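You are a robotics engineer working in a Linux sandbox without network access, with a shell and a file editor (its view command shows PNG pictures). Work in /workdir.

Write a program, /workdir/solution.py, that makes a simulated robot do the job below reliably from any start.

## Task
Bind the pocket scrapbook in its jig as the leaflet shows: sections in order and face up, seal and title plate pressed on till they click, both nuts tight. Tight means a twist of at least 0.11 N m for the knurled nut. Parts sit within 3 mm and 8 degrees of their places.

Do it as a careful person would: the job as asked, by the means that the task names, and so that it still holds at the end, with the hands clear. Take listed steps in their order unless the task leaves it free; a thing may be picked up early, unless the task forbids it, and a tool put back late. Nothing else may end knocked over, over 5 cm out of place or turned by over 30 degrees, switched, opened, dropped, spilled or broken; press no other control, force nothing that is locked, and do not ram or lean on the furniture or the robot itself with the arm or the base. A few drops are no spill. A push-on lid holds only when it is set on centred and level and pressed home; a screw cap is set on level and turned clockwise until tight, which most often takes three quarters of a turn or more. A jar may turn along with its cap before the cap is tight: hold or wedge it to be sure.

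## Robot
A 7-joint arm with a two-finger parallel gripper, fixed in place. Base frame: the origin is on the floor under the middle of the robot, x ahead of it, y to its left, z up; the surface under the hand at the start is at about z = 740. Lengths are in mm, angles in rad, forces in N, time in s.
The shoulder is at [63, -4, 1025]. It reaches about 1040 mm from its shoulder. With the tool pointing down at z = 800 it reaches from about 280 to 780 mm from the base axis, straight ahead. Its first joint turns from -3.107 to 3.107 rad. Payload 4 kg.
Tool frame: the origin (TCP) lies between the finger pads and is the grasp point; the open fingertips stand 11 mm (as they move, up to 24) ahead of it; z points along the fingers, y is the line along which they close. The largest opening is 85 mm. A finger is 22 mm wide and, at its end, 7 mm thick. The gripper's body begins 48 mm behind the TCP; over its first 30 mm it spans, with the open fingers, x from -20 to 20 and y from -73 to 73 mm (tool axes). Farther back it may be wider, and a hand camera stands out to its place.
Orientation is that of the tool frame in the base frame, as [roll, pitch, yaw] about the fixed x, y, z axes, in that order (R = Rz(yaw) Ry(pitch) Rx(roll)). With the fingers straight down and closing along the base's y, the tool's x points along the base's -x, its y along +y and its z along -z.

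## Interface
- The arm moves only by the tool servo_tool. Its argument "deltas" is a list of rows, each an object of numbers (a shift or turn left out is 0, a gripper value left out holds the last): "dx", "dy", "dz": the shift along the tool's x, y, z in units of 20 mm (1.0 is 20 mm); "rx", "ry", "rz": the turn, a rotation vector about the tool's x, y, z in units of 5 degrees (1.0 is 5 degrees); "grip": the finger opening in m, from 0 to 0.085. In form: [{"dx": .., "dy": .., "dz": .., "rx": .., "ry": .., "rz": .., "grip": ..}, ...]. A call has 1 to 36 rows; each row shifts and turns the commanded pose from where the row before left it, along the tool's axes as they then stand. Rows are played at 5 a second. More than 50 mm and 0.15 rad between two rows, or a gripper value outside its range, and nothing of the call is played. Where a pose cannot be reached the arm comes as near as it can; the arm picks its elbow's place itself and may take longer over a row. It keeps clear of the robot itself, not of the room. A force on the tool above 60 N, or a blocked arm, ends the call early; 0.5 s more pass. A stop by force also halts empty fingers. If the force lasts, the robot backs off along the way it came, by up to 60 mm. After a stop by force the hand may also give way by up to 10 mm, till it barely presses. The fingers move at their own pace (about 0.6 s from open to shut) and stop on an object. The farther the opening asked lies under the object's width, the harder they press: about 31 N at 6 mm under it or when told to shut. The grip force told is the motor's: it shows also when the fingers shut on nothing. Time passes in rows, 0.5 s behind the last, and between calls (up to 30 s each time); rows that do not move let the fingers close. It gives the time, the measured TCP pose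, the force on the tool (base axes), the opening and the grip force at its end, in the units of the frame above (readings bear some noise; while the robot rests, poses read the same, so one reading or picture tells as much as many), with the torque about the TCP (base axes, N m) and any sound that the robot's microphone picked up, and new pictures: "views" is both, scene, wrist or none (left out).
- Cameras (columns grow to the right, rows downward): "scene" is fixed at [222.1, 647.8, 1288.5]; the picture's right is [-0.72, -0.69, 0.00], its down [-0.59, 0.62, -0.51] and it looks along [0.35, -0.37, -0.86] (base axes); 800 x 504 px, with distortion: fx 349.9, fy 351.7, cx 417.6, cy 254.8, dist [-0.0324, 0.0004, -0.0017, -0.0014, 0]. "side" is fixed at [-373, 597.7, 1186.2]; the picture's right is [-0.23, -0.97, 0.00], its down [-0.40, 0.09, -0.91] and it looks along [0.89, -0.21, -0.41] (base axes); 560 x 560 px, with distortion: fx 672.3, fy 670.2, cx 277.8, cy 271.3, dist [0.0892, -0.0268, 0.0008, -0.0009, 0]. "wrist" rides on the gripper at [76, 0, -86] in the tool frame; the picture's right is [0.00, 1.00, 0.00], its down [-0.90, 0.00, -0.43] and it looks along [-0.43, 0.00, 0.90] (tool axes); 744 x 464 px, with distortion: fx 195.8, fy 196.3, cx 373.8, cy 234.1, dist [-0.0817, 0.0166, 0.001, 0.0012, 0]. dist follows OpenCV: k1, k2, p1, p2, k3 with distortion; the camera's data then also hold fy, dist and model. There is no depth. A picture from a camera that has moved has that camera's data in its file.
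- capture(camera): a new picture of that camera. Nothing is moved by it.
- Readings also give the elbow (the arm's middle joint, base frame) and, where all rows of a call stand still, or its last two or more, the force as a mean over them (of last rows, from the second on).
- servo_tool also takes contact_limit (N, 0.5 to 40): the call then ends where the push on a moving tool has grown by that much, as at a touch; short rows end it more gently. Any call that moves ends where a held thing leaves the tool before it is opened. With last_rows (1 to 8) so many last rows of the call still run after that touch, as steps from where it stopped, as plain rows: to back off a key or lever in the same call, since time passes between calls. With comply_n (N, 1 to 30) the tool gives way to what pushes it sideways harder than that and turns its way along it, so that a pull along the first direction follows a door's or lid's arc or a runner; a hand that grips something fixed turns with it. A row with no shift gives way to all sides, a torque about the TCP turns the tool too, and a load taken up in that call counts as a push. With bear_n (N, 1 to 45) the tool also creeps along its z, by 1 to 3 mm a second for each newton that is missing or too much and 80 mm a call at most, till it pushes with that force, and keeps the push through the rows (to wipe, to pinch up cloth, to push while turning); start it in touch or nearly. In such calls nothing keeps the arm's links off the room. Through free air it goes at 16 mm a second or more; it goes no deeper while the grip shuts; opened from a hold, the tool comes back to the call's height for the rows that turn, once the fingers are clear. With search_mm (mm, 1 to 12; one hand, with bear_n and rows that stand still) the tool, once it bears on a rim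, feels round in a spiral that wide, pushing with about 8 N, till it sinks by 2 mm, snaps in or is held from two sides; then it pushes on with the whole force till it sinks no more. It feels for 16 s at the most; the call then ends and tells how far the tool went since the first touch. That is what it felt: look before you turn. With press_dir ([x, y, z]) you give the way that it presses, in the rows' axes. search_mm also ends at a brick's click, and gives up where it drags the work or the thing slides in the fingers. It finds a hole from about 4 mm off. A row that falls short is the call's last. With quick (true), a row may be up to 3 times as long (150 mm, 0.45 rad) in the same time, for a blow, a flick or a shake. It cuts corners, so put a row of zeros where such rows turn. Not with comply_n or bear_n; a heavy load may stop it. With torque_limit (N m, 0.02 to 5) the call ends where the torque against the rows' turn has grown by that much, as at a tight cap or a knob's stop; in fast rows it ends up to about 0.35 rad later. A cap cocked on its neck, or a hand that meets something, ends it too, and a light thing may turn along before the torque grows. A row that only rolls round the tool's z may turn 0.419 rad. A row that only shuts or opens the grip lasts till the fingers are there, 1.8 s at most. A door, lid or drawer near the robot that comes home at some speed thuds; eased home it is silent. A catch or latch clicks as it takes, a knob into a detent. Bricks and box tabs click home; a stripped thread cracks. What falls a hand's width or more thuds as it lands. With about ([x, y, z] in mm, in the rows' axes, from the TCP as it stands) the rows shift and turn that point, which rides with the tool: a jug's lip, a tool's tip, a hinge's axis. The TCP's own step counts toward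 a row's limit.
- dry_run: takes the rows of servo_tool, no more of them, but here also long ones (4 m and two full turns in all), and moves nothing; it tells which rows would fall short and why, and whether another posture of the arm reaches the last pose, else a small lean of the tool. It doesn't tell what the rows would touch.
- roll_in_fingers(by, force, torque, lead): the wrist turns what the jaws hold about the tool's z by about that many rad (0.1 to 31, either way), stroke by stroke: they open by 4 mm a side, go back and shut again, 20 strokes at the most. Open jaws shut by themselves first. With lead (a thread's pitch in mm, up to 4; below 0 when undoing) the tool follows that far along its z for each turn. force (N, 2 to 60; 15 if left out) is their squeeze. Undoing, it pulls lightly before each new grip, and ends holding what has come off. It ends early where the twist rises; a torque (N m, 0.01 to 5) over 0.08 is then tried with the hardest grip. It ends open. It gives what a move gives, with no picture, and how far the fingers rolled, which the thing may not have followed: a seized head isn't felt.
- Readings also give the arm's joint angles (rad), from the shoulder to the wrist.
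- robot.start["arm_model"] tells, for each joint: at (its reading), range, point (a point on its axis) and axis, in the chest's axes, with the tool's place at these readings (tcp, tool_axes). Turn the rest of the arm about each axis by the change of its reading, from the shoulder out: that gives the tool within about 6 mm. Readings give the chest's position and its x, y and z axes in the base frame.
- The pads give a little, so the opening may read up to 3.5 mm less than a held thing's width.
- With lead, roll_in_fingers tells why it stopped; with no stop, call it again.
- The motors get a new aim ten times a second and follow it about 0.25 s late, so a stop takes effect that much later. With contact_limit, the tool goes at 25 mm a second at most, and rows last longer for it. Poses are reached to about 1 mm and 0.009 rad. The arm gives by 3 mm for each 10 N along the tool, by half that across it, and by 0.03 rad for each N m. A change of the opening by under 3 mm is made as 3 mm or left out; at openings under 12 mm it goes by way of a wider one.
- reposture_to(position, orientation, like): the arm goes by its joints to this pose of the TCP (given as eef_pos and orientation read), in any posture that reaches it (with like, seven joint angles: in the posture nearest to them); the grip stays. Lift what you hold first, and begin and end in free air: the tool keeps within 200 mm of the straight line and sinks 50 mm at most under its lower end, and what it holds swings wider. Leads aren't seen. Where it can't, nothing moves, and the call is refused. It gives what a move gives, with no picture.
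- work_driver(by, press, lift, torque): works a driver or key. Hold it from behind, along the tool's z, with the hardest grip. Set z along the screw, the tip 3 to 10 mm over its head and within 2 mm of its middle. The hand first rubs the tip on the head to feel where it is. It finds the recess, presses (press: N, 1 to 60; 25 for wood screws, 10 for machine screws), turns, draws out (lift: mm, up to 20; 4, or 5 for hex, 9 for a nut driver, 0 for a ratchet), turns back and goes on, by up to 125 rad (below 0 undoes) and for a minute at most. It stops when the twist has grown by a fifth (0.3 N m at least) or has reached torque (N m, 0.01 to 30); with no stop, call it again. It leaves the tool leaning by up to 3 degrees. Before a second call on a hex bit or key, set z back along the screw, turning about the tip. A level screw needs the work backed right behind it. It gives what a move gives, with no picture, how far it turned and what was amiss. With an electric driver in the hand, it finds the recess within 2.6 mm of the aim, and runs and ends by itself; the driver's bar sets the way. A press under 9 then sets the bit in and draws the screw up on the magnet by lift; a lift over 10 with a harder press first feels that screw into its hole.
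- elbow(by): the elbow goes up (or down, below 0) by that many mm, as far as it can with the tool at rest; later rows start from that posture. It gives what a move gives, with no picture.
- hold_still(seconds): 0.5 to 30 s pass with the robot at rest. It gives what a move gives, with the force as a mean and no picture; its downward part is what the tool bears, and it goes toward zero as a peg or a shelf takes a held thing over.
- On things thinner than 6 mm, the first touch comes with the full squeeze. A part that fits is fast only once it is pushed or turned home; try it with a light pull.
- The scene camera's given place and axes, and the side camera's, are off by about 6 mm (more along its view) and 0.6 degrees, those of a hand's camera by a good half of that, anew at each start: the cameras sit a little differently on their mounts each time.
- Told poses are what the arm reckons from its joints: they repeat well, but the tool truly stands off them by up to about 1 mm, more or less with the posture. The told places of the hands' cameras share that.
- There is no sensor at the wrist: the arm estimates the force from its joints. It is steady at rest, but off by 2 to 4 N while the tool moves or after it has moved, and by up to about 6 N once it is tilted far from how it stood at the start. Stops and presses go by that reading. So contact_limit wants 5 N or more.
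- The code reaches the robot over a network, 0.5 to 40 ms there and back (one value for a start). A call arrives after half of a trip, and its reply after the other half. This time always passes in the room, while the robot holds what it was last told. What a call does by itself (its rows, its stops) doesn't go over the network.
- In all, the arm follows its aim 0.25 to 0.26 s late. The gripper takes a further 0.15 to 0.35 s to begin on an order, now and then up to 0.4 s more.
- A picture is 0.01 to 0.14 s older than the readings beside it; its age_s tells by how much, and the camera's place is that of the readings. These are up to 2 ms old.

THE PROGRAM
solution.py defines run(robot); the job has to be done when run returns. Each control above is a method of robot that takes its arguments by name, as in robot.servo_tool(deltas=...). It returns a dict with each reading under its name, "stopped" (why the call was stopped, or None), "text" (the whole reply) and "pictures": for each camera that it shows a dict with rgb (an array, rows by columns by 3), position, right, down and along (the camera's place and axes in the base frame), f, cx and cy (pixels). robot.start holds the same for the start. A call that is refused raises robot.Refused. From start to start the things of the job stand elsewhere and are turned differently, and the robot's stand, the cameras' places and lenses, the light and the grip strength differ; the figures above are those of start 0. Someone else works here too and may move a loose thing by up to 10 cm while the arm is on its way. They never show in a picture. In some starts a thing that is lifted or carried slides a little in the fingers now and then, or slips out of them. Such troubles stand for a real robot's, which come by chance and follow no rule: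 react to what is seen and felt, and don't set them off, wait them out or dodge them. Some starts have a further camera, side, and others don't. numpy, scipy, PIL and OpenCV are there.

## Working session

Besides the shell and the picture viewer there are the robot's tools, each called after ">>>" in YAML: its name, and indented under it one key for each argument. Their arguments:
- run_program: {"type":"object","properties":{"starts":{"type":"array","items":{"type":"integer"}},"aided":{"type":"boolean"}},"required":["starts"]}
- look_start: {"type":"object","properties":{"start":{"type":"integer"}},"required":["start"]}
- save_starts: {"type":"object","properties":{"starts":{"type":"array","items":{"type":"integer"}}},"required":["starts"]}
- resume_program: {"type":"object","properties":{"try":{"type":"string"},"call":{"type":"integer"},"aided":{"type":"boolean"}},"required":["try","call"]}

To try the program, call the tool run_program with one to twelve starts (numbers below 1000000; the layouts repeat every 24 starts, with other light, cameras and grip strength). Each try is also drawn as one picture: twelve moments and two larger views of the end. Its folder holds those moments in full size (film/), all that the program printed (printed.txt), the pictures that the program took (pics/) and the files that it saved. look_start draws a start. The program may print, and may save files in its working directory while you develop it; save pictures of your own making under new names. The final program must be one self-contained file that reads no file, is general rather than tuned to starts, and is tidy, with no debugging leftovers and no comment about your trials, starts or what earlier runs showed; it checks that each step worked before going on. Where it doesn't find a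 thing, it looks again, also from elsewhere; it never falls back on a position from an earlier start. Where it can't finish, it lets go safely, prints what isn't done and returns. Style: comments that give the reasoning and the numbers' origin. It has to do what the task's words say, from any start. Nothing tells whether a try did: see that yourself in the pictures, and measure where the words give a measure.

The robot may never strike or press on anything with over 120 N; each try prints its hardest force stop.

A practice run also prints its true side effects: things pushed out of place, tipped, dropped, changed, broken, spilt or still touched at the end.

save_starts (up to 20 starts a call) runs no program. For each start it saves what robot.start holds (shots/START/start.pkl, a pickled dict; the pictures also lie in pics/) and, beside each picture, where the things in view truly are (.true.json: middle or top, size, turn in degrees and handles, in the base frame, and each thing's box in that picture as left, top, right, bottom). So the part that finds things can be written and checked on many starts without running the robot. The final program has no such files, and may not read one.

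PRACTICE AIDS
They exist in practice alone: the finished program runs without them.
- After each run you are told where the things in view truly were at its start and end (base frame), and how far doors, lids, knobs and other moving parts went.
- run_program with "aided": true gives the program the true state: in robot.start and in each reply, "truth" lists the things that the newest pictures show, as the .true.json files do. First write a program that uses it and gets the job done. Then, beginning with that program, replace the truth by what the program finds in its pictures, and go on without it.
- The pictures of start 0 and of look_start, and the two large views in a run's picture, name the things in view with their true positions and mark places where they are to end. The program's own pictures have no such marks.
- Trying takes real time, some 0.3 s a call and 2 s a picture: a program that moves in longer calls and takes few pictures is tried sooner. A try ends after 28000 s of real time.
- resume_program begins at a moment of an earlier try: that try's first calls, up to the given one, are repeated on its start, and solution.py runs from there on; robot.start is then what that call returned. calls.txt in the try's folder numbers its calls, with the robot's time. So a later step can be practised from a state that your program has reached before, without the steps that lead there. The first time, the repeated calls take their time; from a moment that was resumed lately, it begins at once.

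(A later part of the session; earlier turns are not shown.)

View /workdir/runs/070_start284/film.png

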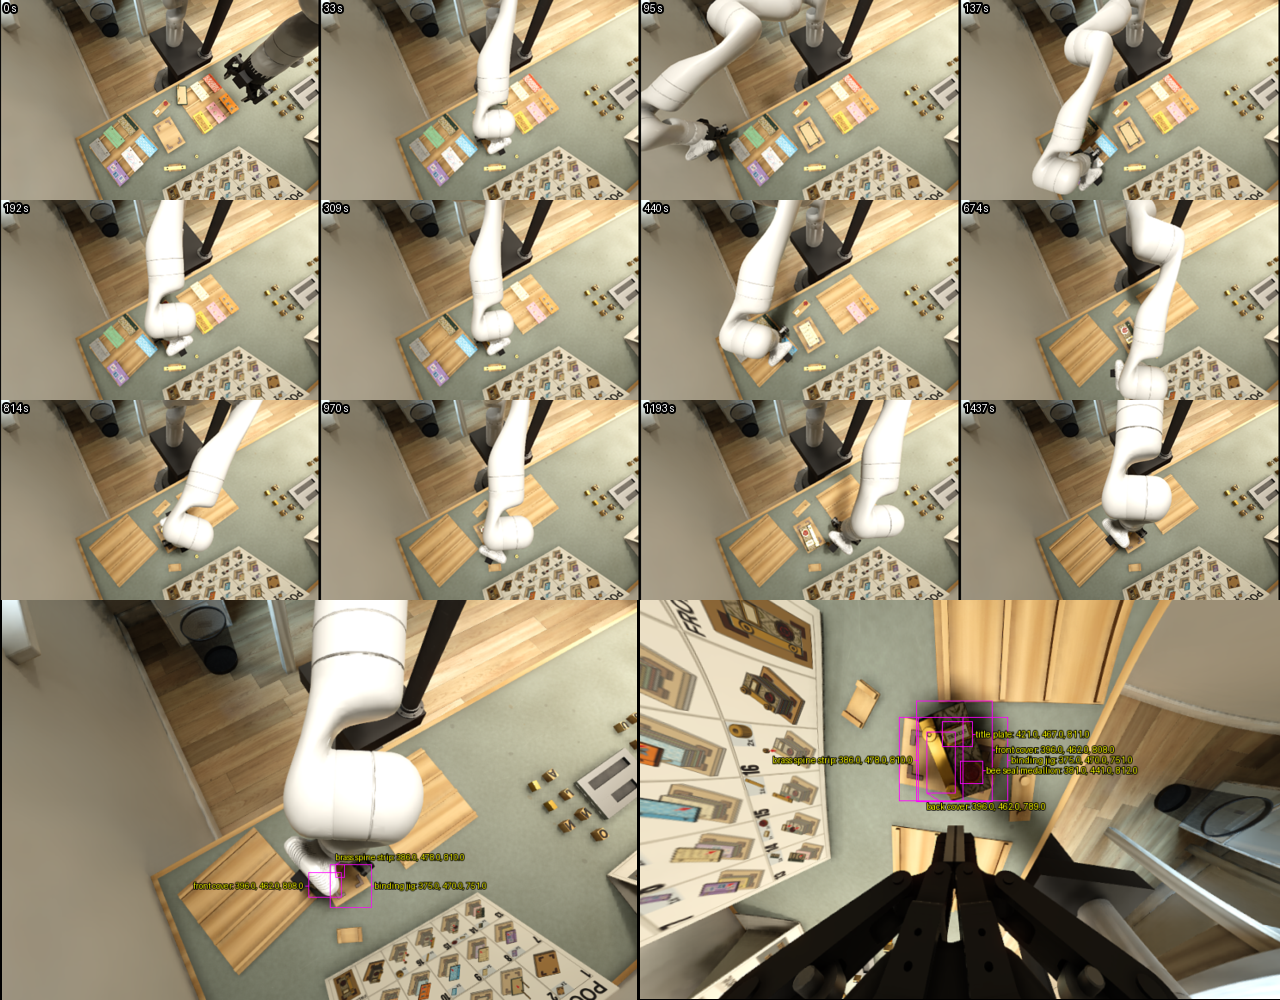

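```bash
cd /workdir/dev; python t61.py 070_start284 191,194,195,196,198,200 2 1.0; cd ..; cat src/50_stock.py
```

```text
# ---------------------------------------------------------------- the loose parts on the table

# What is known to be free, in the jig's frame: the table goes on some way beyond the racks at either side, and
# the leaflet leans back from about 170 mm behind the jig.
RACKS_END, FREE_SIDE, FREE_FRONT, FREE_BACK = 330.0, 410.0, -185.0, 170.0
RACK_SLOTS = box_corners((-88, 0, 88), (-70, 70), (0,))  # each row lies on two rails, 39 mm off its middle


def table_colour(view, jig):
    """The bare table's colour, which stands for the light and the camera's colour cast."""
    rgb, seen, _ = view.plan(Pose(at_height(jig.p, TABLE), jig.R), (380, 170), 2.0)
    rgb = cv2.GaussianBlur(rgb, (0, 0), 1)
    rough = cv2.GaussianBlur(np.abs(cv2.Laplacian(rgb.mean(-1), cv2.CV_32F)), (0, 0), 2)
    high, low = rgb.max(-1), rgb.min(-1)
    return np.median(rgb[seen & (high < 235) & (low > 0.68 * high) & (rough < np.percentile(rough[seen], 40))], 0)


def looks(view, pose, table):
    """What tells the boards apart, and how far this picture can be trusted with it (0 to 1).

    Pale paper burns out in full light, so only the shadiest third of the margin and of the page is used.
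    """
    rgb, seen, points = view.plan(pose, (24, 49), 1.0)
    x, y, _ = np.moveaxis(pose.local(points), -1, 0)
    margin, page = seen & (x < -13) & (np.abs(np.abs(y) - 35) > 6), seen & (x > -8)
    if margin.sum() < 150 or page.sum() < 600:
        return np.zeros(len(LOOKS_SPREAD)), 0.0
    colour = np.log((np.clip(rgb, 0, 255) + 8) / (table + 8)).astype(np.float32)

    def blurred(region, mm):
        mask = np.repeat(region[..., None], 3, -1).astype(np.float32)
        return cv2.GaussianBlur(colour * mask, (0, 0), mm) / (cv2.GaussianBlur(mask, (0, 0), mm) + 1e-6)

    def shadiest(region, mm):
        light = blurred(region, mm).mean(-1)
        return region & (light <= np.percentile(light[region], 35))

    shady_margin, shady_page = shadiest(margin, 2), shadiest(page, 10)
    paper = np.median(colour[shady_margin], 0)
    printing = (colour - blurred(page, 4))[shady_page]
    strength = np.sqrt((printing ** 2).mean()) + 0.002
    ink, hues = printing.mean(1) / strength, (printing[:, ::2] - printing[:, 1:2]) / strength
    features = np.r_[paper[::2] - paper[1], paper.mean(), hues.std(0), ink @ hues / len(ink),
                     (ink ** 3).mean() / (ink.std() + 0.01) ** 3, math.log(strength)]
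    white = (rgb[shady_page].min(-1) > 240).mean()
    clipped = np.mean([(rgb[region].max(-1) > 250).mean() for region in (shady_margin, shady_page)])
    near = min(1.0, 200 / np.linalg.norm(view.camera.p - pose.p))
    return features, (1 - white) * (1 - 0.7 * clipped) * near ** 2


# Each board's looks run from the first row, in shade, to the second, in glare. Columns: the paper's red and blue
# against its green, and its lightness; how much the print varies in red and blue; how these go with its darkness;
# how sparse the print is, and how strong. All but the sparseness stem from logarithms of the colours.
LOOKS = np.array([
    [(0.06, 0.03, -0.26, 0.43, 0.18, -0.07, -0.05, -1.02, -2.29),  # road map
     (0.03, 0.10, 0.47, 0.96, 0.30, -0.23, -0.17, -2.08, -3.33)],
    [(1.06, -0.37, -0.68, 0.72, 0.29, -0.62, 0.24, -0.42, -1.33),  # marbled
     (0.44, -0.11, 0.09, 0.73, 0.38, -0.60, 0.30, -0.82, -2.38)],
    [(-0.26, -0.26, -0.61, 0.58, 0.33, -0.15, 0.24, -1.69, -2.67),  # ledger
     (-0.20, -0.11, 0.33, 1.33, 0.14, -0.81, 0.05, -2.02, -3.23)],
    [(0.23, -1.25, -0.38, 0.13, 0.71, -0.10, 0.51, -1.33, -1.73),  # bus ticket
     (-0.03, -0.08, 0.40, 0.35, 0.47, -0.26, 0.42, -1.44, -2.48)],
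    [(0.29, 0.41, -0.78, 0.53, 0.42, 0.10, -0.27, -0.18, -1.76),  # postage
     (0.17, 0.33, 0.34, 0.68, 0.42, 0.51, -0.33, -1.29, -1.90)],
    [(0.12, -0.16, 0.01, 0.08, 0.17, -0.05, 0.13, -3.75, -2.52),  # music
     (0.01, 0.09, 0.38, 0.28, 0.82, -0.22, 0.63, -2.80, -2.00)],
    [(-0.48, 0.27, -0.39, 0.52, 0.25, 0.42, -0.17, -1.10, -2.00),  # blue patterned
     (-0.30, 0.13, 0.40, 1.21, 0.20, 0.85, -0.12, -1.63, -3.08)],
    [(0.56, -0.92, -0.38, 0.59, 1.26, -0.15, 0.36, -3.59, -1.84),  # moth
     (0.08, -0.20, 0.25, 0.32, 0.61, -0.20, 0.21, -3.68, -2.05)],
    [(0.10, -0.06, -1.06, 0.21, 0.26, -0.05, 0.10, -1.58, -2.54),  # dictionary
     (0.05, 0.05, 0.20, 0.11, 0.12, -0.02, 0.01, -2.17, -3.06)],
    [(0.44, 0.11, -0.12, 0.42, 0.46, -0.12, 0.28, -2.86, -2.40),  # shell
     (0.02, 0.11, 0.44, 0.57, 0.53, -0.49, 0.38, -3.09, -2.84)],
    [(-0.23, -0.10, -1.27, 0.12, 0.23, -0.05, 0.20, -0.85, -1.58),  # front cover
     (-0.20, -0.08, -0.78, 0.21, 0.67, -0.19, 0.55, -1.17, -1.42)],
])
LOOKS_SPREAD = np.array((0.04, 0.05, 0.29, 0.06, 0.08, 0.05, 0.06, 0.51, 0.34))


def misfit(features):
    """For each board, how unlike it these looks are. One stray feature counts for little."""
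    offset, span = (features - LOOKS[:, 0]) / LOOKS_SPREAD, (LOOKS[:, 1] - LOOKS[:, 0]) / LOOKS_SPREAD
    glare = np.clip((offset * span).sum(-1) / (span ** 2).sum(-1), -0.15, 1.15)
    return 3 * np.log1p((offset - glare[:, None] * span) ** 2 / 5).sum(-1)


MOST_DOUBT = 25.0  # true sightings stay under 20
CLEAR_LEAD = 12.0  # of a naming over the next best; good pictures give 15 to 60


class Track:
    """A thing seen on the table, and what all its pictures say."""

    def __init__(self, pose):
        self.pose, self.quality = pose, 0.0
        self.strikes = 0  # close looks and grips that didn't bear it out
        self.failed = []  # tool poses and openings with which it wasn't seen or couldn't be taken
        # Until a picture shows its print, it is a poor likeness of every board.
        self.misfits, self.weight = np.full(len(BOARDS), 1.2), 0.1

    def learn(self, features, weight):
        # The best pictures count far more than the many from afar.
        self.misfits, self.weight = self.misfits + weight ** 2 * misfit(features), self.weight + weight ** 2

    def doubt(self, part):
        doubt = 20 * (1 - self.quality) + 5 * self.strikes
        if part in BOARDS:  # what it is more like some other board counts twice
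            doubt += (2 * self.misfits[BOARDS.index(part)] - self.misfits.min()) / self.weight
        return doubt


class Stock:
    """The parts that still lie about. The boards share one list, and are told apart all together."""

    def __init__(self, book, table):
        self.book, self.table = book, table
        self.layout = book.pose  # where the jig stood at first, which tells where the table is free
        self.boards = []
        self.others = {form: [] for part in (BACK, PLATE, SEAL, STRIP, NUT, *BOARDS) for form in (part, *part.upset)
                       if form not in BOARDS}
        self.last_seen = None  # the last pose of the part in work, if it is no longer where it was laid out
        self.disturbed = set()  # parts that the jaws have closed on, or that were sought in vain
        self.bare = []  # free points of the table
        self.racks = []
        self.tray, self.stand = [], []  # the tops of the emblems' tray and of the strip's stand, once these are seen

    def tracks(self, part):
        return self.others.get(part, self.boards)

    def note(self, view, part, centre, half, rests):
        """Searches a picture for parts of this kind, and returns the tracks of those seen."""
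        seen, eye = [], view.camera.p
        aimed_at = [track for track in self.tracks(part) if level_gap(track.pose.p, centre) < 10]
        fits = part.sightings(view, centre, half, rests, [track.pose for track in aimed_at], bool(self.last_seen))
        for fit in part.distinct([fit for fit in fits if self.possible(part, fit.pose, eye)], eye):
            features, weight = looks(view, fit.pose, self.table) if part in BOARDS else (None, 0.0)

            def same(track):
                contrary = weight and weight * (misfit(features)[track.misfits.argmin()] - misfit(features).min())
                return (level_gap(track.pose.p, fit.pose.p) < part.spacing and track not in seen
                        and (alike(track.pose, fit.pose, 6, 0.1) or contrary < 4))

            track = next(filter(same, self.tracks(part)), None)
            if track is None:
                if self.off_table(view, part, fit.pose):
                    continue
                track = Track(self.last_seen or self.layout)
                self.tracks(part).append(track)
            if track in aimed_at or fit.quality > track.quality:
                track.pose, track.quality = part.nearest(fit.pose, track.pose), max(track.quality, fit.quality)
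            if weight:
                track.learn(features, weight * fit.quality)
            seen.append(track)
        return seen

    def possible(self, part, pose, eye):
        """Only the book is high enough to prop a part up steeply, or far over the racks. A small part lies on it or not."""
        if isinstance(part, Overturned):  # from afar, a faint print passes for none, and so does the gap beside it
            for board, track in self.named(BOARDS[0]).items():
                gap = level_gap(pose.along_sight(eye, track.pose.p[2]).p, track.pose.p)
                if part not in board.upset and gap < (10 if pose.p[2] > track.pose.p[2] + 2 else 50):
                    return False
        prop = self.book.height_at(pose.p, 2 if part.small else max(part.half))
        if part.small:
            highest = max(prop, RAILS) + part.thick + 8
        else:
            highest = JIG_TOP + POST_HEIGHT + 15 if prop else RAILS + 25
        return (TABLE - 5 < pose.p[2] < highest and pose.tilt < (1.3 if prop else 0.45)
                and not self.book.explains(part, pose, eye))

    def doubts(self, part):
        """The wanted parts of this kind, and a row of doubts for each: about every track, then about having none."""
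        wanted = [board for board in BOARDS if board not in self.book.layers] if part in BOARDS else [part]
        rows = [[track.doubt(p) for track in self.tracks(part)] + [MOST_DOUBT] * len(wanted) for p in wanted]
        return wanted, np.array(rows, ndmin=2)

    def named(self, part):
        """The track of each part of this kind that has one."""
        tracks, (wanted, doubts) = self.tracks(part), self.doubts(part)
        return {p: tracks[column] for p, column in zip(wanted, linear_sum_assignment(doubts)[1]) if column < len(tracks)}

    def unclear(self):
        """The tracks that would get other names, or lose theirs, at little cost."""
        doubts, tracks = self.doubts(BOARDS[0])[1], set()
        rows, columns = linear_sum_assignment(doubts)
        for row, column in zip(rows, columns):
            changed = doubts.copy()
            changed[row, column if column < len(self.boards) else slice(len(self.boards), None)] = 1e3
            others = linear_sum_assignment(changed)[1]
            if changed[rows, others].sum() - doubts[rows, columns].sum() < CLEAR_LEAD or column >= len(self.boards):
                tracks.update(columns[columns != others], others[columns != others])
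        return [track for k, track in enumerate(self.boards) if k in tracks]

    def likeliest(self, part):
        """The form in which the part most likely lies, and its track; None if it has none."""
        found = [(form, track) for form in (part, *part.upset) if (track := self.named(form).get(form))]
        rarity = 10 if part in BOARDS else 5  # a board seldom turns over as it falls
        return min(found, key=lambda pair: pair[1].doubt(pair[0]) + rarity * (pair[0] is not part), default=None)

    def lying(self):
        """All parts that are known to lie about, with their tracks."""
        loose = [part for part in (BACK, PLATE, SEAL, STRIP) if part not in self.book.layers + self.book.emblems]
        pairs = [*self.named(BOARDS[0]).items(), *filter(None, map(self.likeliest, loose)),
                 *((form, track) for form in (NUT, *NUT.upset) for track in self.tracks(form))]
        return [(part, track) for part, track in pairs if track.strikes < 2]

    def blocks(self, without):
        """The tops of the racks, stands and parts, as poses and half sizes, but for the part seen at one place."""
        floors = [(rack.at_height(RACK_FLOOR), (122, 123)) for rack in self.racks]
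        rails = [(rack.at_height(RAILS) @ Pose((0, y, 0)), (120, 4)) for rack in self.racks for y in (-109, -31, 31, 109)]
        parts = [(track.pose, part.half) for part, track in self.lying() if level_gap(track.pose.p, without) > 8]
        return floors + rails + self.tray + self.stand + parts

    def put(self, part, track, pose):
        track.pose, track.strikes, track.failed = pose, 0, []
        self.tracks(part).append(track)

    def forget(self, part, track):
        self.tracks(part).remove(track)
        if isinstance(part, Overturned):  # its outline has been noted as a board's, too
            self.boards[:] = [other for other in self.boards if level_gap(other.pose.p, track.pose.p) > 10]

    def start_over(self, part):
        """Drops the tracks that were given up, so that a new search judges those places afresh."""
        self.disturbed.add(part)
        for form in (part, *part.upset):
            self.tracks(form)[:] = [track for track in self.tracks(form) if track.strikes < 2]

    def note_tray(self, plate):
        """A title plate that lies as it was laid out tells where the tray is. The seal is on it, the same way up."""
        if not self.last_seen and abs(plate.p[2] - PLATE.thick - RAILS) < 1.5:
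            self.others[SEAL] = [Track(plate @ Pose((-64, 0, SEAL.thick - PLATE.thick)))]
            self.tray = [((plate @ Pose((-32, 0, 0))).at_height(TRAY), (50, 23))]

    def note_stand(self, strip):
        """The strip is laid out across the two rails of its stand, which are wider than itself."""
        if STRIP not in self.disturbed and STRIP.resting(strip) == RAILS + STRIP.thick:
            top = Pose.level(at_height(strip.p, RAILS), strip.yaw)
            self.stand = [(top.at_height(RACK_FLOOR), (15, 27)), *((top @ Pose((0, y, 0)), (15, 4)) for y in (-23, 23))]

    def note_racks(self):
        """Each of the two racks stands where its slots suit the most boards."""
        points, self.racks = np.array([track.pose.p for track in self.named(BOARDS[0]).values()]), []
        while len(points) >= 3:
            racks = [Pose.level(point, self.layout.yaw + yaw) @ Pose(-slot)
                     for point, slot, yaw in itertools.product(points, RACK_SLOTS, np.arange(-0.9, 0.9, 0.01))]
            gaps = np.array([np.linalg.norm((rack(RACK_SLOTS)[:, None] - points)[..., :2], axis=-1).min(0) for rack in racks])
            chosen = np.minimum(gaps, 8).sum(1).argmin()
            if (gaps[chosen] < 8).sum() < 3:
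                return
            self.racks.append(racks[chosen])
            points = points[gaps[chosen] >= 8]

    def table_top(self, view, centre, half):
        """Points at the table's height round centre, and how far (mm) each lies inside the bare table."""
        plan = Plan(view, at_height(centre, TABLE), half, 2.0)
        hue = np.log(cv2.GaussianBlur(np.maximum(plan.rgb, 0), (0, 0), 1.5) + 8) - np.log(self.table + 8)
        bare = plan.seen & (plan.steepness < 0.05) & (np.ptp(hue, axis=-1) < 0.2)
        room = plan.step * cv2.distanceTransform(np.pad(bare, 1).astype(np.uint8), cv2.DIST_L2, 5)[1:-1, 1:-1]
        # The leaflet, a wall and the floor are as plain as the table, but don't join up with what lies round the racks.
        patches = cv2.connectedComponents((room > 3).astype(np.uint8))[1]
        x, y, _ = np.moveaxis(self.layout.local(plan.points), -1, 0)
        round_racks = (room > 3) & (np.abs(x) < RACKS_END) & (FREE_FRONT + 35 < y) & (y < FREE_BACK)
        return plan.points, room * np.isin(patches, patches[round_racks])

    def note_bare(self, view):
        """Notes points of the table, between the racks' front and back, with room for a board."""
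        points, room = (grid[::10, ::10] for grid in self.table_top(view, view.camera.p, 480))
        self.bare += [point for point in points[room > 64] if np.all(np.abs(self.layout.local(point)[:2]) < (560, 130))]

    def off_table(self, view, part, pose):
        """Whether this is on the leaflet or beyond the table's edge: so far out, a real part has the table round it."""
        if FREE_FRONT < self.layout.local(pose.p)[1] < FREE_BACK:
            return False
        foot = pose.along_sight(view.camera.p, TABLE).p
        points, room = self.table_top(view, foot, 300)
        return (room[np.abs(np.linalg.norm(points - foot, axis=-1) - max(part.half) - 13) < 8] > 0).mean() < 0.25
```

View /workdir/view/a.png

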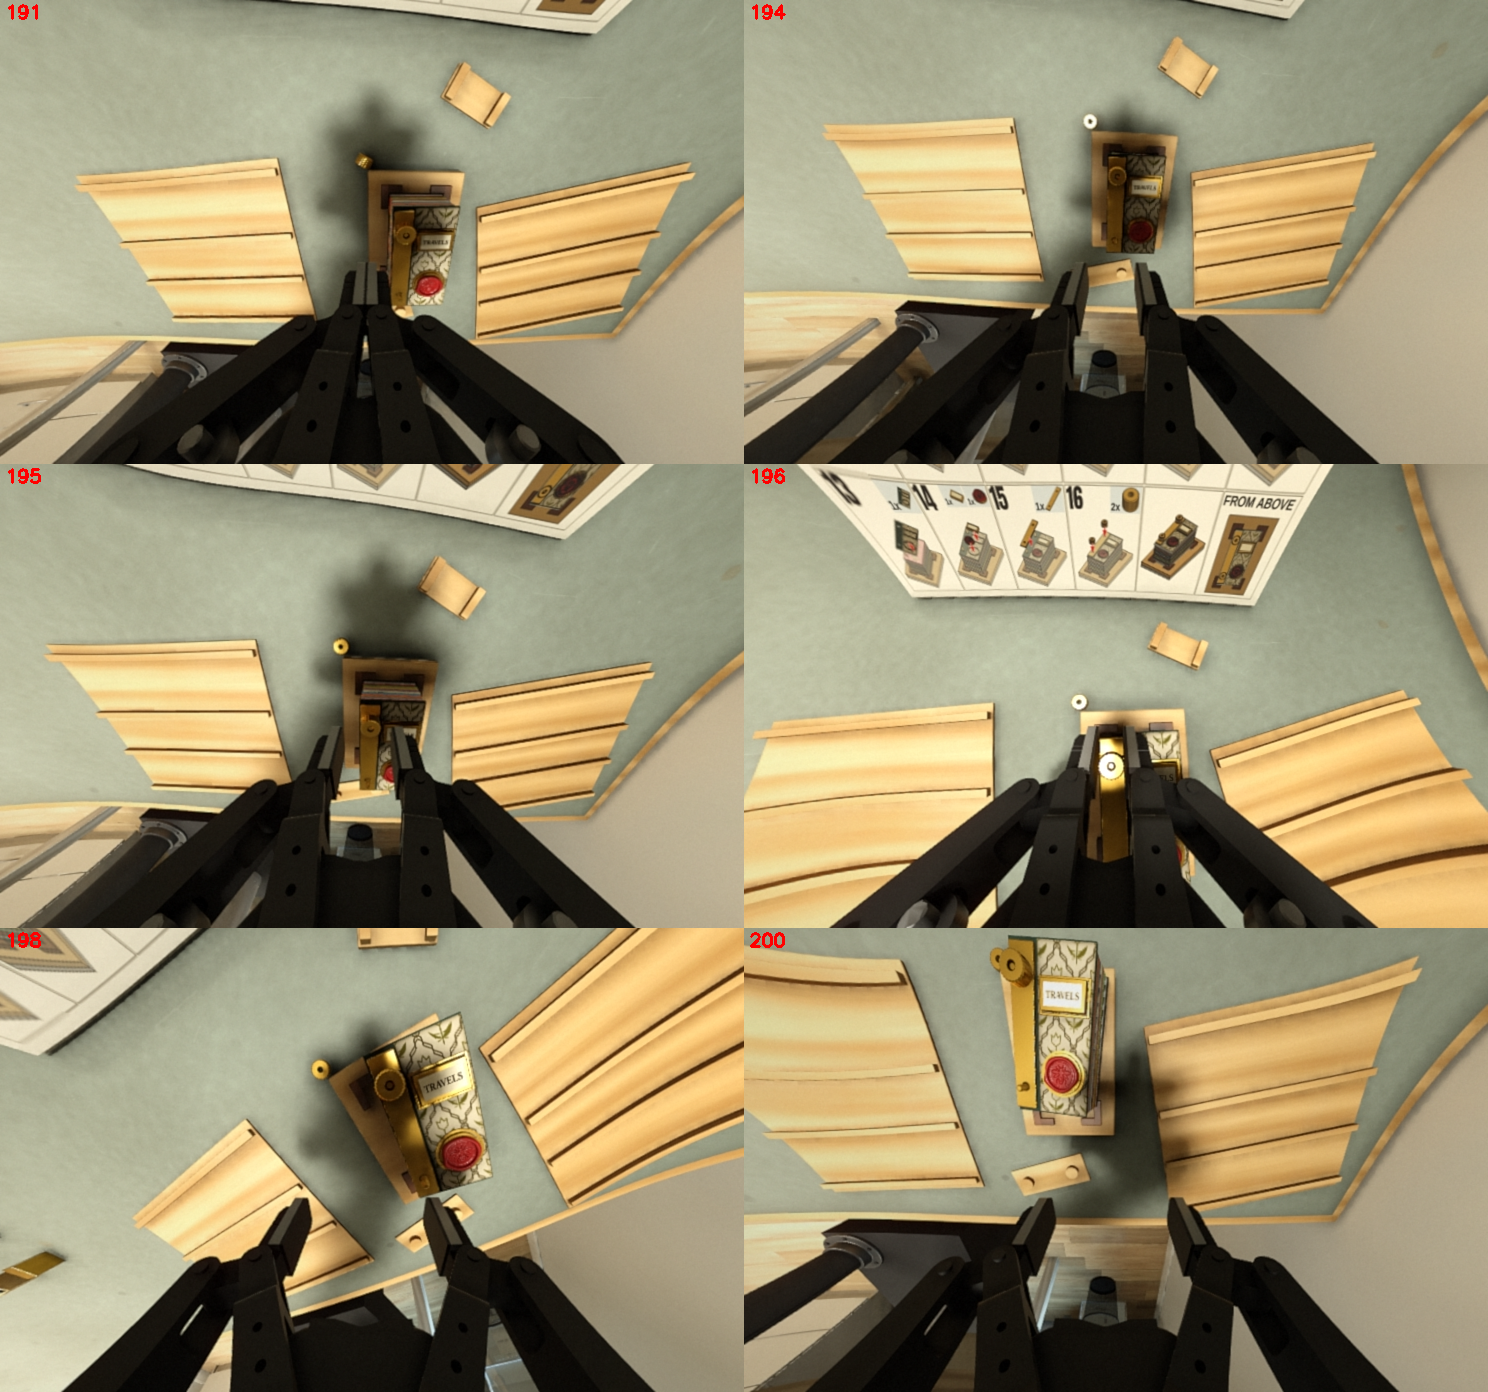

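```bash
cd /workdir; cat src/40_book.py; cat src/57_grasp.py
```

```text
# ---------------------------------------------------------------- the book in its jig

class Book:
    """pose is the middle of the back cover's underside; it has 0.6 mm of play in the jig."""

    def __init__(self, pose):
        self.pose = pose
        self.layers = []  # what lies on the posts, from the back cover up
        self.emblems = []
        self.nuts = []  # the posts that have one

    @property
    def top(self):
        return sum(part.thick for part in self.layers)

    def stand_at(self, pose):
        self.pose = Pose.level(at_height(pose.p, JIG_TOP), pose.yaw)

    def seat(self, part):
        """Where the part goes next."""
        place = POSTS[len(self.nuts), :2] if part is NUT else part.place
        return self.pose @ Pose((*place, self.top + part.thick))

    def height_at(self, points, margin=0.0):
        """The top of the jig or the book, widened by margin, under each point; 0 beside them."""
        x, y, _ = np.moveaxis(self.pose.local(points), -1, 0)
        wide, long = np.abs(x) - margin, np.abs(y) - margin
        tops = [JIG_TOP * ((wide < 50) & (long < 75)),
                (JIG_TOP + BRACKET_HEIGHT) * ((wide < 37) & (long < 63) & (np.abs(y) + margin > 36))]
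        if self.layers:
            boards = sum(part.thick for part in self.layers if part is not STRIP)
            tops.append((JIG_TOP + boards) * ((wide < 28) & (long < 54)))
            tops += [(JIG_TOP + boards + part.thick) * (np.abs(x - part.place[0]) < part.half[0] + margin)
                     * (np.abs(y - part.place[1]) < part.half[1] + margin)
                     for part in self.emblems + [STRIP] * (STRIP in self.layers)]
            tops += [(JIG_TOP + POST_HEIGHT) * (np.hypot(x - px, y - py) < margin + (8 if k < len(self.nuts) else 2.5))
                     for k, (px, py, _) in enumerate(POSTS)]
        return np.max(tops, 0)

    def shape(self, eye):
        """The posts count most; what lies on them, and the jig, may be half a millimetre off."""
        jig = jig_shape(eye)
        if not self.layers:
            return jig
        middles = jig.points.mean(1)
        sight = (eye - middles) / (eye[2] - middles[:, 2:])
        passing = middles + sight * (np.linspace(6, max(self.top, 6), 8)[:, None, None] - middles[:, 2:])
        hidden = ((np.abs(passing[..., 0]) < 29) & (np.abs(passing[..., 1]) < 55)).any(0)
        outlines = [jig.only(~hidden).moved(0, 0.15), posts_shape(eye, self.top + 1, POST_HEIGHT - 5)]
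        for layer in range(len(self.layers) - 1 - (self.layers[-1] is STRIP), len(self.layers)):
            part = self.layers[layer]
            origin = np.array([*part.place, sum(p.thick for p in self.layers[:layer + 1])])
            rim = part.board(eye - origin) if part is BACK else rectangle(part.half).upper_rim(eye - origin)
            outlines.append(rim.moved(origin, 0.4))
        return joined(outlines)

    def fit(self, views, guess):
        return Fit(views, self.shape, guess, (3, 3, 0.7, 0.001, 0.001, 0.05))

    def bears_out(self, fit):
        """Whether a fit shows the book about where it was. Stray edges give a support of 0.35 at the most."""
        return fit.support > 0.5 and alike(fit.pose, self.pose, 3.5, 0.04)

    def search(self, views):
        """The best fit within 200 mm of where it stood."""
        outlines = [(JIG_PLATE + JIG_BRACKETS if self.top < 15 else JIG_PLATE, 1.0)]
        outlines += [(rectangle(BACK.half), self.top)] * bool(self.layers)
        guesses, yaws = [self.pose], self.pose.yaw + half_turn(3) - math.pi / 2
        for view, (outline, height) in itertools.product(views, outlines):
            plan = Plan(view, at_height(self.pose.p, JIG_TOP + height), 270, 1.3)
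            guesses += [pose.at_height(JIG_TOP) for pose in plan.matches(outline, yaws, 0.2, 25, 4)]
        fits = [Fit(views, self.shape, guess, (5, 5, 0.7, 0.001, 0.001, 0.1), (8, 5, 3, 2, 1.5)) for guess in guesses]
        return max(fits, key=lambda fit: fit.support * min(fit.shown, 0.7))

    def on_posts(self, part, pose):
        """Whether the posts go through the holes of a board at this pose."""
        seat, own = self.seat(part), POSTS - (*part.place, 0)
        return all(level_gap(hole, post) < 3 for hole, post in zip(part.nearest(pose, seat)(own), seat(own)))

    def explains(self, part, pose, eye):
        """Whether what looks like a loose part at this pose, seen from eye, is rather the jig or the book."""
        under = pose(part.underside())
        if (self.height_at(under, -4) - under[:, 2]).max() > 6:
            return True
        if pose.p[2] < min(self.height_at(pose.p, -3), JIG_TOP + self.top) - 2:
            return True
        top = JIG_TOP + self.top
        if part in (NUT, *NUT.upset):
            sight = [self.pose.local(pose.along_sight(eye, z).p) for z in np.linspace(top, JIG_TOP + POST_HEIGHT, 4)]
            return any(level_gap(point, post) < 9 for point in sight for post in POSTS)
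        return (isinstance(part, Section) and level_gap(pose.along_sight(eye, top).p, self.pose.p) < 8
                and pose.p[2] < top + 2.5)


# ---------------------------------------------------------------- choosing a grasp

FINGER_HALF = 11.0
PITCHES = either_way(3, 6, *range(10, 51, 5))
LEAST_COVER = 1.2  # mm of a part's edge that the pads need


@functools.cache
def hand_points(opening):
    """Points all over the hand, a few mm apart, in the tool frame: gripper, camera housing and wrist."""
    wrist = np.array([48 * heading(k * math.pi / 4) + z * UP for k in range(8) for z in (-110, -310)])
    hulls = hand_hulls(opening) + [box_corners((50, 100), (-25, 25), (-75, -130)), wrist]
    points = np.vstack([(hull[:, None] * share + hull * (1 - share)).reshape(-1, 3)
                        for hull in hulls for share in np.linspace(0, 0.5, 5)])
    return np.vstack([*hulls, points[np.unique(np.round(points / 4), axis=0, return_index=True)[1]]])


@functools.cache
def tip_points(opening):
    across = np.array([0, 4, 7.5]) + opening / 2
    return box_corners(np.linspace(-FINGER_HALF, FINGER_HALF, 7), np.r_[across, -across], (fingertip(opening),))


class Relief:
    """A map of the heights round a point: all that is known to lie there but the part at that point, widened by a cell."""

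    CELL, CELLS = 1.5, 170

    def __init__(self, stock, centre):
        steps = np.arange(-self.CELLS, self.CELLS + 1) * self.CELL
        points = box_corners(steps + centre[0], steps + centre[1], (JIG_TOP,))
        tops = [stock.book.height_at(points)]
        tops += [box_height(pose, half, points) for pose, half in stock.blocks(centre)
                 if level_gap(pose.p, centre) < 260 + max(half)]
        self.heights = cv2.dilate(np.maximum(np.max(tops, 0), TABLE).reshape(len(steps), -1), np.ones((3, 3)))
        self.corner = points[0, :2]

    def at(self, points):
        cells = np.clip(np.round((points[..., :2] - self.corner) / self.CELL).astype(int), 0, 2 * self.CELLS)
        return self.heights[cells[..., 0], cells[..., 1]]

    def depth(self, points):
        """How deep (mm) the deepest of these points lies in something; below 0 if all are clear."""
        return (self.at(points) - points[..., 2]).max()

    def settled(self, part, pose, inset):
        """The pose that a part sinks to: on the plane, lowest at its middle, that clears all under it but its rim."""
        under = pose(part.underside(inset))
        rows = np.c_[np.ones(len(under)), under[:, :2] - under[:, :2].mean(0)]
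        z, *slope = linprog((1, 0, 0), -rows, -self.at(under), bounds=(None, None)).x
        lean = unit(np.array([slope[1], -slope[0], 0])) * math.atan(math.hypot(*slope))
        sunk = Pose(at_height(pose.p, z + part.thick), turn(lean) @ turn(UP * pose.yaw))
        return sunk if sunk.p[2] < pose.p[2] + 2 else pose

    def slide(self, part, pose, way, inset):
        """The poses that a part takes every 5 mm as it is drawn this way, up to where it would bump into something."""
        pose = self.settled(part, pose, inset)
        for _ in range(30):
            under, after = pose(part.underside(inset)), self.settled(part, pose.shifted(5 * way), inset)
            bumps = (self.at(under + 7 * way) > np.maximum(self.at(under), under[:, 2]) + 2).any()
            if bumps or after.p[2] > pose.p[2] + 0.3:
                return
            yield (pose := after)


class Grasp:
    """A way to hold a part. tool is the tool's pose in the part's frame.

    A pitch (about the line on which the jaws close) or a roll leans the hand back toward the robot, for parts
    that an upright hand can't reach, or away from what a part leans on.
    """

    def __init__(self, part, side, pitch, roll, shift, slack):
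        pitched = downward(side) @ turn((0, math.radians(pitch), 0))
        R = pitched @ turn((math.radians(roll), 0, 0))
        higher, corner = part.width / 2 * abs(R[2, 1]), FINGER_HALF * abs(pitched[2, 0])
        depth = max(part.thick - part.tips, higher + 4 - part.stands)
        # Leaning fingers meet the part with their lowest corner, so they go on till that is at its middle.
        tip = np.array([*part.grip_at, -depth]) + shift * heading(side) + FINGER_HALF * at_height(pitched[:, 2], 0)
        self.part, self.side = part, side
        self.width = part.width * math.cos(math.radians(roll))
        self.opening = min(round(self.width + 2 * slack), 85)
        self.tool = Pose(tip - R[:, 2] * fingertip(self.width), R)
        self.way_out = UP - 0.5 * at_height(pitched[:, 2], 0) + math.tan(math.radians(roll)) * pitched[:, 1]
        self.cover = part.stands + depth - higher + 0.75 * corner  # how much of the edge the higher pad has
        self.stroke = part.stands + depth + higher + corner  # from where the lower one clears the part
        self.room = 0.0  # under the fingertips, once they are shut
        self.upright = abs(pitch) <= part.most_pitch and abs(roll) <= part.most_roll and abs(shift) <= part.most_shift
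        self.back = self.upright * (64 if part.small else 35)  # mm; this starts the camera more nearly over the part

    def over(self, pose, height=0.0, back=0.0):
        """The tool's pose on its way in to a part at pose."""
        return pose @ self.tool.shifted(height * self.way_out - back * heading(self.side))

    def way_in(self, pose):
        """Poses down a slope and then straight down, so near together that no corner of the book fits between them."""
        slope = [self.over(pose, 30 + share * (50 if self.part.small else 45), share * self.back)
                 for share in np.linspace(1, 0, 7)]
        return slope + [self.over(pose, height) for height in (18, 10, 4, 0)]

    def keep_clear(self, pose, relief):
        """Takes the part higher up where the fingertips would meet something."""
        tips = self.over(pose)(np.vstack([tip_points(self.opening), tip_points(round(self.width))]))
        room = -relief.depth(tips)
        if self.part.small:  # whatever it lies on is likely to be wider
            room = min(room, pose.local(tips)[:, 2].min() + self.part.thick)
        lift = max(0.5 - room, 0.0)
        self.tool, self.cover, self.room = self.tool.shifted(lift * UP), self.cover - lift, room + lift

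    def spin_for(self, seat):
        """The seat, turned as the part allows, that suits the wrist best; None if the hand can't get there."""
        seats = [seat.spun(spin) for spin in self.part.spins]
        seats = [s for s in seats if self.upright and in_reach(self.over(s)) and in_reach(self.over(s, 50))]
        return min(seats, key=lambda s: abs(stance(self.over(s))[0]), default=None)


def crowding(tools, opening, point, stock, headroom=15.0):
    """How far (mm) the hand stands out of the space known to be free, when it works at this point."""
    points, at = hand_points(opening), stock.layout.local(point)
    hand = np.vstack([stock.layout.local(tool(points)) for tool in tools])
    height = hand[:, 2] + JIG_TOP - TABLE
    beside = np.abs(hand[:, 0]).max() - max(FREE_SIDE, abs(at[0]) + 25)
    behind = (hand[:, 1] - 0.5 * height).max() - max(FREE_BACK, at[1] + 15)
    low = RAILS + headroom - TABLE - height[np.tile(points[:, 2] < -40, len(tools))].min()  # the body over the racks
    return max(beside, 0) + max(behind, 0) + 10 * max(low, 0)


def choose_grasp(part, pose, stock, relief, failed=(), most=150.0):
    """The easiest grasp on a part at pose, best one that can take it straight to the book; None if there is none.

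    Costs are in degrees of pitch, up to most. failed holds tool poses and openings that came to nothing.
    """
    rolls = [roll for roll in part.rolls if abs(roll) <= part.most_level_roll + math.degrees(pose.tilt)]
    choices = [(abs(pitch) + 3 * abs(roll) + shift ** 2 / 100 + 3 * (part.slack - slack), side, pitch, roll, shift, slack)
               for side, pitch, roll, shift, slack
               in itertools.product(part.sides, PITCHES, rolls, part.shifts, (part.slack, 2.5))]
    chosen, least = None, most
    for cost, *choice in sorted(choices):
        if cost >= least:
            break
        grasp = Grasp(part, *choice)
        if not in_reach(grasp.over(pose)):
            continue
        grasp.keep_clear(pose, relief)
        tool = grasp.over(pose)
        if grasp.cover < LEAST_COVER + 0.5 or not in_reach(grasp.over(pose, 25)):
            continue
        cost += abs(stance(tool)[0]) + 15 * max(3.8 - grasp.cover, 0)
        cost += 25 * (grasp.spin_for(stock.book.seat(part)) is None)  # it would have to be set down and taken again
        for other, opening in failed:  # with the hand turned half round, the fingers come to the same places
            apart = level_gap(tool.p, other.p) / 20 + np.linalg.norm(np.cross(tool.R[:, 1:].T, other.R[:, 1:].T))
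            cost += ramp(apart + abs(opening - grasp.opening) / 8, 1, 0) * (20 + 5 * tool.R[:, 0] @ other.R[:, 0])
        for back, extra in ((grasp.back, 0), (0, 20)):
            if cost + extra < least:
                grasp.back = back
                way = grasp.way_in(pose)
                extra += crowding([way[0], way[-1]], grasp.opening, pose.p, stock)
                if cost + extra < least and all(relief.depth(step(hand_points(grasp.opening))) < 0.5 for step in way[::-1]):
                    chosen, least = grasp, cost + extra
                    break
    return chosen
```

```bash
cd /workdir; cat src/20_arm.py
```

```text
# ---------------------------------------------------------------- the arm

ROW_MM, ROW_RAD = 20.0, math.radians(5)  # servo_tool's units
MOST_ROWS = 36
SHOULDER = np.array([60.0, 0.0, 1025.0])
WRIST_TO_TCP = 309.5  # from the arm's model, as is the 735 mm of upper arm and forearm together
CAMERA_ON_HAND = np.array([76.0, 0.0, -86.0])
REACH = 720.0  # shoulder to wrist, with the elbow still a little bent
MOST_WRIST_ROLL = math.radians(150)  # the last joint ends at 175 degrees
TOUCH = 6.0  # N; the force reading errs by up to 4 N while the arm moves
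HELD_BACK = 2.5  # mm; a free arm ends within half of this of its aim


class Setback(Exception):
    """A step went wrong in a way that another try may mend."""


class Missing(Setback):
    """A part is nowhere to be seen."""


def downward(angle):
    """Tool axes with the fingers straight down and the camera's side (tool x) at this angle."""
    return np.c_[heading(angle), np.cross(-UP, heading(angle)), -UP]


def stance(pose):
    """A tool pose's roll against the direction away from the shoulder, and its lean in its own axes."""
    axis = np.cross(-UP, pose.R[:, 2])
    lean = unit(axis) * math.atan2(np.linalg.norm(axis), -pose.R[2, 2])
    upright = turn(-lean) @ pose.R
    return wrap(bearing(upright[:, 0]) - bearing(pose.p - SHOULDER)), lean @ upright


def in_reach(tool):
    wrist = tool((0, 0, -WRIST_TO_TCP))
    return (np.linalg.norm(wrist - SHOULDER) <= REACH and level_gap(wrist, SHOULDER) > 230
            and abs(stance(tool)[0]) < MOST_WRIST_ROLL - 0.3 * tool.tilt)


def drawn_in(tool):
    """The same pose, shifted level toward the shoulder as far as it takes to reach it."""
    wrist = tool((0, 0, -WRIST_TO_TCP)) - SHOULDER
    excess = math.hypot(*wrist[:2]) - math.sqrt((REACH + 5) ** 2 - wrist[2] ** 2)
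    return tool.shifted(-max(excess, 0.0) * unit(at_height(wrist, 0)))


def between(a, b, step):
    """Poses along the straight line from a to b. The hand rolls the way round that the last joint allows."""
    (roll_a, lean_a), (roll_b, lean_b) = stance(a), stance(b)
    first = roll_a + bearing(a.p - SHOULDER)
    roll = roll_b - roll_a + wrap(bearing(b.p - SHOULDER) - bearing(a.p - SHOULDER))
    swing = abs(roll) + np.linalg.norm(lean_b - lean_a)
    count = max(1, math.ceil(max(np.linalg.norm(b.p - a.p) / step, swing / 0.13)))  # a row turns 0.15 rad at most
    return [Pose(a.p + s * (b.p - a.p), downward(first + s * roll) @ turn(lean_a + s * (lean_b - lean_a)))
            for s in np.arange(1, count + 1) / count]


class Arm:
    """The controls in terms of poses. aim is the commanded pose, from which the next rows count."""

    def __init__(self, robot):
        self.robot = robot
        self.mount = np.zeros(6)
        self.clicked = False
        self.read(robot.start)
        self.aim = self.pose

    def read(self, reply):
        self.reply = reply
        self.pose = Pose(reply["eef_pos"], Rotation.from_euler("xyz", reply["orientation"]).as_matrix())
        self.opening, self.stopped = reply["opening"], reply.get("stopped") or ""
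        self.strained = "out of reach" in reply.get("text", "")
        sounds = "".join(line for line in reply.get("text", "").splitlines() if line.startswith("heard"))
        self.clicked |= "snap" in sounds or "click" in sounds

    def rows(self, poses):
        rows = []
        for before, after in zip([self.aim] + poses, poses):
            step = np.r_[before.local(after.p) / ROW_MM, turn_vector(before.R.T @ after.R) / ROW_RAD]
            rows.append(dict(zip(("dx", "dy", "dz", "rx", "ry", "rz"), map(float, step))))
        return rows

    def play(self, poses, grip=None, **options):
        """Runs one row a pose. True if it ended at a touch that it was told to feel for."""
        far = not options and max(np.linalg.norm(pose.p - self.aim.p) for pose in poses) > 60
        count = 6 if far and max(pose.tilt for pose in poses) > 0.15 else MOST_ROWS
        for first in range(0, len(poses), count):
            if far:
                self.raise_elbow()
            part = poses[first:first + count]
            rows = self.rows(part)
            if grip is not None:
                rows[0]["grip"] = float(np.clip(grip, 0, 85)) / 1000
            self.read(self.robot.servo_tool(deltas=rows, **options))
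            self.aim = self.commanded([self.aim] + part, options)
            if self.stopped and options and "left the tool" not in self.stopped:
                return True
            if self.stopped or (self.strained and not alike(self.pose, part[-1], 5, 0.05)):
                raise Setback(self.stopped or "the arm can't get there")
        return False

    def swivel(self):
        """The angle by which the elbow stands aside from its highest place."""
        axis = unit(self.pose((0, 0, -WRIST_TO_TCP)) - SHOULDER)
        aside, elbow = unit(np.cross(UP, axis)), self.reply["elbow"] - SHOULDER
        return math.atan2(elbow @ aside, elbow @ np.cross(axis, aside))

    def raise_elbow(self):
        """The elbow drifts aside when the hand leans at long reach, and then the wrist's joints run out."""
        for _ in range(4):
            if abs(self.swivel()) > 0.35:  # what MOST_WRIST_ROLL leaves to spare
                self.read(self.robot.elbow(by=100))

    def flipped(self):
        """Whether the wrist has bent over backward, as it may while the hand leans far."""
        return self.reply["joint angles"][5] < 0

    def straighten(self, toward=None):
        """Goes into the plain posture, with the elbow up and the wrist unrolled: where it is, or toward a point."""
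        toward, (swung, leant, *_, rolled) = self.pose.p if toward is None else toward, self.reply["joint angles"]
        here, away = bearing(self.pose.p - SHOULDER), bearing(toward - SHOULDER)
        # Each is the TCP's bearing, distance and height from the shoulder, the tool's pitch, and the joints' angles.
        # An upper arm that leans back would sweep round into the robot's camera pole, so it is set upright first.
        upright = (here, 270, -45, 0.0, (swung, 0.0, wrap(swung - here), 2.1, 0.0, 1.04, rolled))
        stretched = (away, 515, 240, -1.24, (away, -0.2, 0.0, 2.0, 0.0, 0.1, 0.0))  # the way back for a flipped wrist
        plain = (away, np.clip(level_gap(toward, SHOULDER), 400, 500), -40, 0.0, (away, 0.3, 0.0, 1.5, 0.0, 1.3, 0.0))
        for angle, out, up, pitch, joints in [upright] * bool(leant < -0.2) + [stretched] * bool(self.flipped()) + [plain]:
            place, yaw = SHOULDER + out * heading(angle) + up * UP, wrap(angle + joints[-1])
            with contextlib.suppress(self.robot.Refused):
                self.read(self.robot.reposture_to(position=place.tolist(), orientation=[math.pi, pitch, float(yaw)],
                                                  like=list(map(float, joints))))
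                self.aim = self.pose

    def commanded(self, poses, options):
        """Where the robot counts on from after a call along these poses."""
        if "row's line" in self.stopped:
            path = [pose for a, b in zip(poses, poses[1:]) for pose in between(a, b, 0.2)]
            return min(path, key=lambda pose: np.linalg.norm(pose.p - self.pose.p))
        last, gap = poses[-1], np.linalg.norm(poses[-1].p - self.pose.p)
        if "contact_limit" in options and gap > HELD_BACK and not (self.stopped or self.strained):
            return last
        if self.stopped or "bear_n" in options or gap > 5:
            return self.pose
        # The readings scatter about the commanded pose; leaning toward them keeps small errors from adding up.
        return last.nudged(0.4 * np.r_[self.pose.p - last.p, turn_vector(self.pose.R @ last.R.T)])

    def move(self, *goals, step=35.0, **options):
        """Goes through the goals, step mm a row, and rests for a row so that a picture shows the last pose."""
        poses = [self.aim]
        for goal in goals:
            poses += map(drawn_in, between(poses[-1], goal, step))
        return self.play(poses[1:] + poses[-1:], **options)

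    def feel(self, goal, step=3.0):
        """Goes slowly up or down to the goal; True if something was met. In the last 5 mm that only holds it back."""
        return self.move(goal, step=step, contact_limit=TOUCH) or abs(self.pose.p[2] - goal.p[2]) > HELD_BACK

    def rise(self, by, step=20.0):
        self.move(self.aim.shifted(by * UP), step=step)

    def settle(self, goal, within=0.4):
        """The joints stick and come to rest up to 1 mm off, elsewhere after each new approach of 3 mm or more."""
        for _ in range(6):
            self.move(goal.shifted(3 * UP), goal)
            twist = abs(turn_vector(self.pose.R @ goal.R.T)[2])
            if level_gap(self.pose.p, goal.p) + 20 * twist < within:
                break

    def grip(self, opening):
        self.play([self.aim], grip=opening)

    def bear(self, force, **options):
        self.play([self.aim] * 4, bear_n=force, **options)

    def wipe(self, way, force):
        """Slides the fingertips this way over what they touch, pressing down on it."""
        self.play(between(self.aim, self.aim.shifted(way), 4.0), bear_n=force, press_dir=list(-self.aim.R[2]))

    def roll(self, **options):
        self.read(self.robot.roll_in_fingers(**options))
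        self.aim = self.pose

    def look(self):
        picture = self.robot.capture(camera="wrist")["pictures"]["wrist"]
        return View(picture, self.mount, self.pose, self.opening)
```

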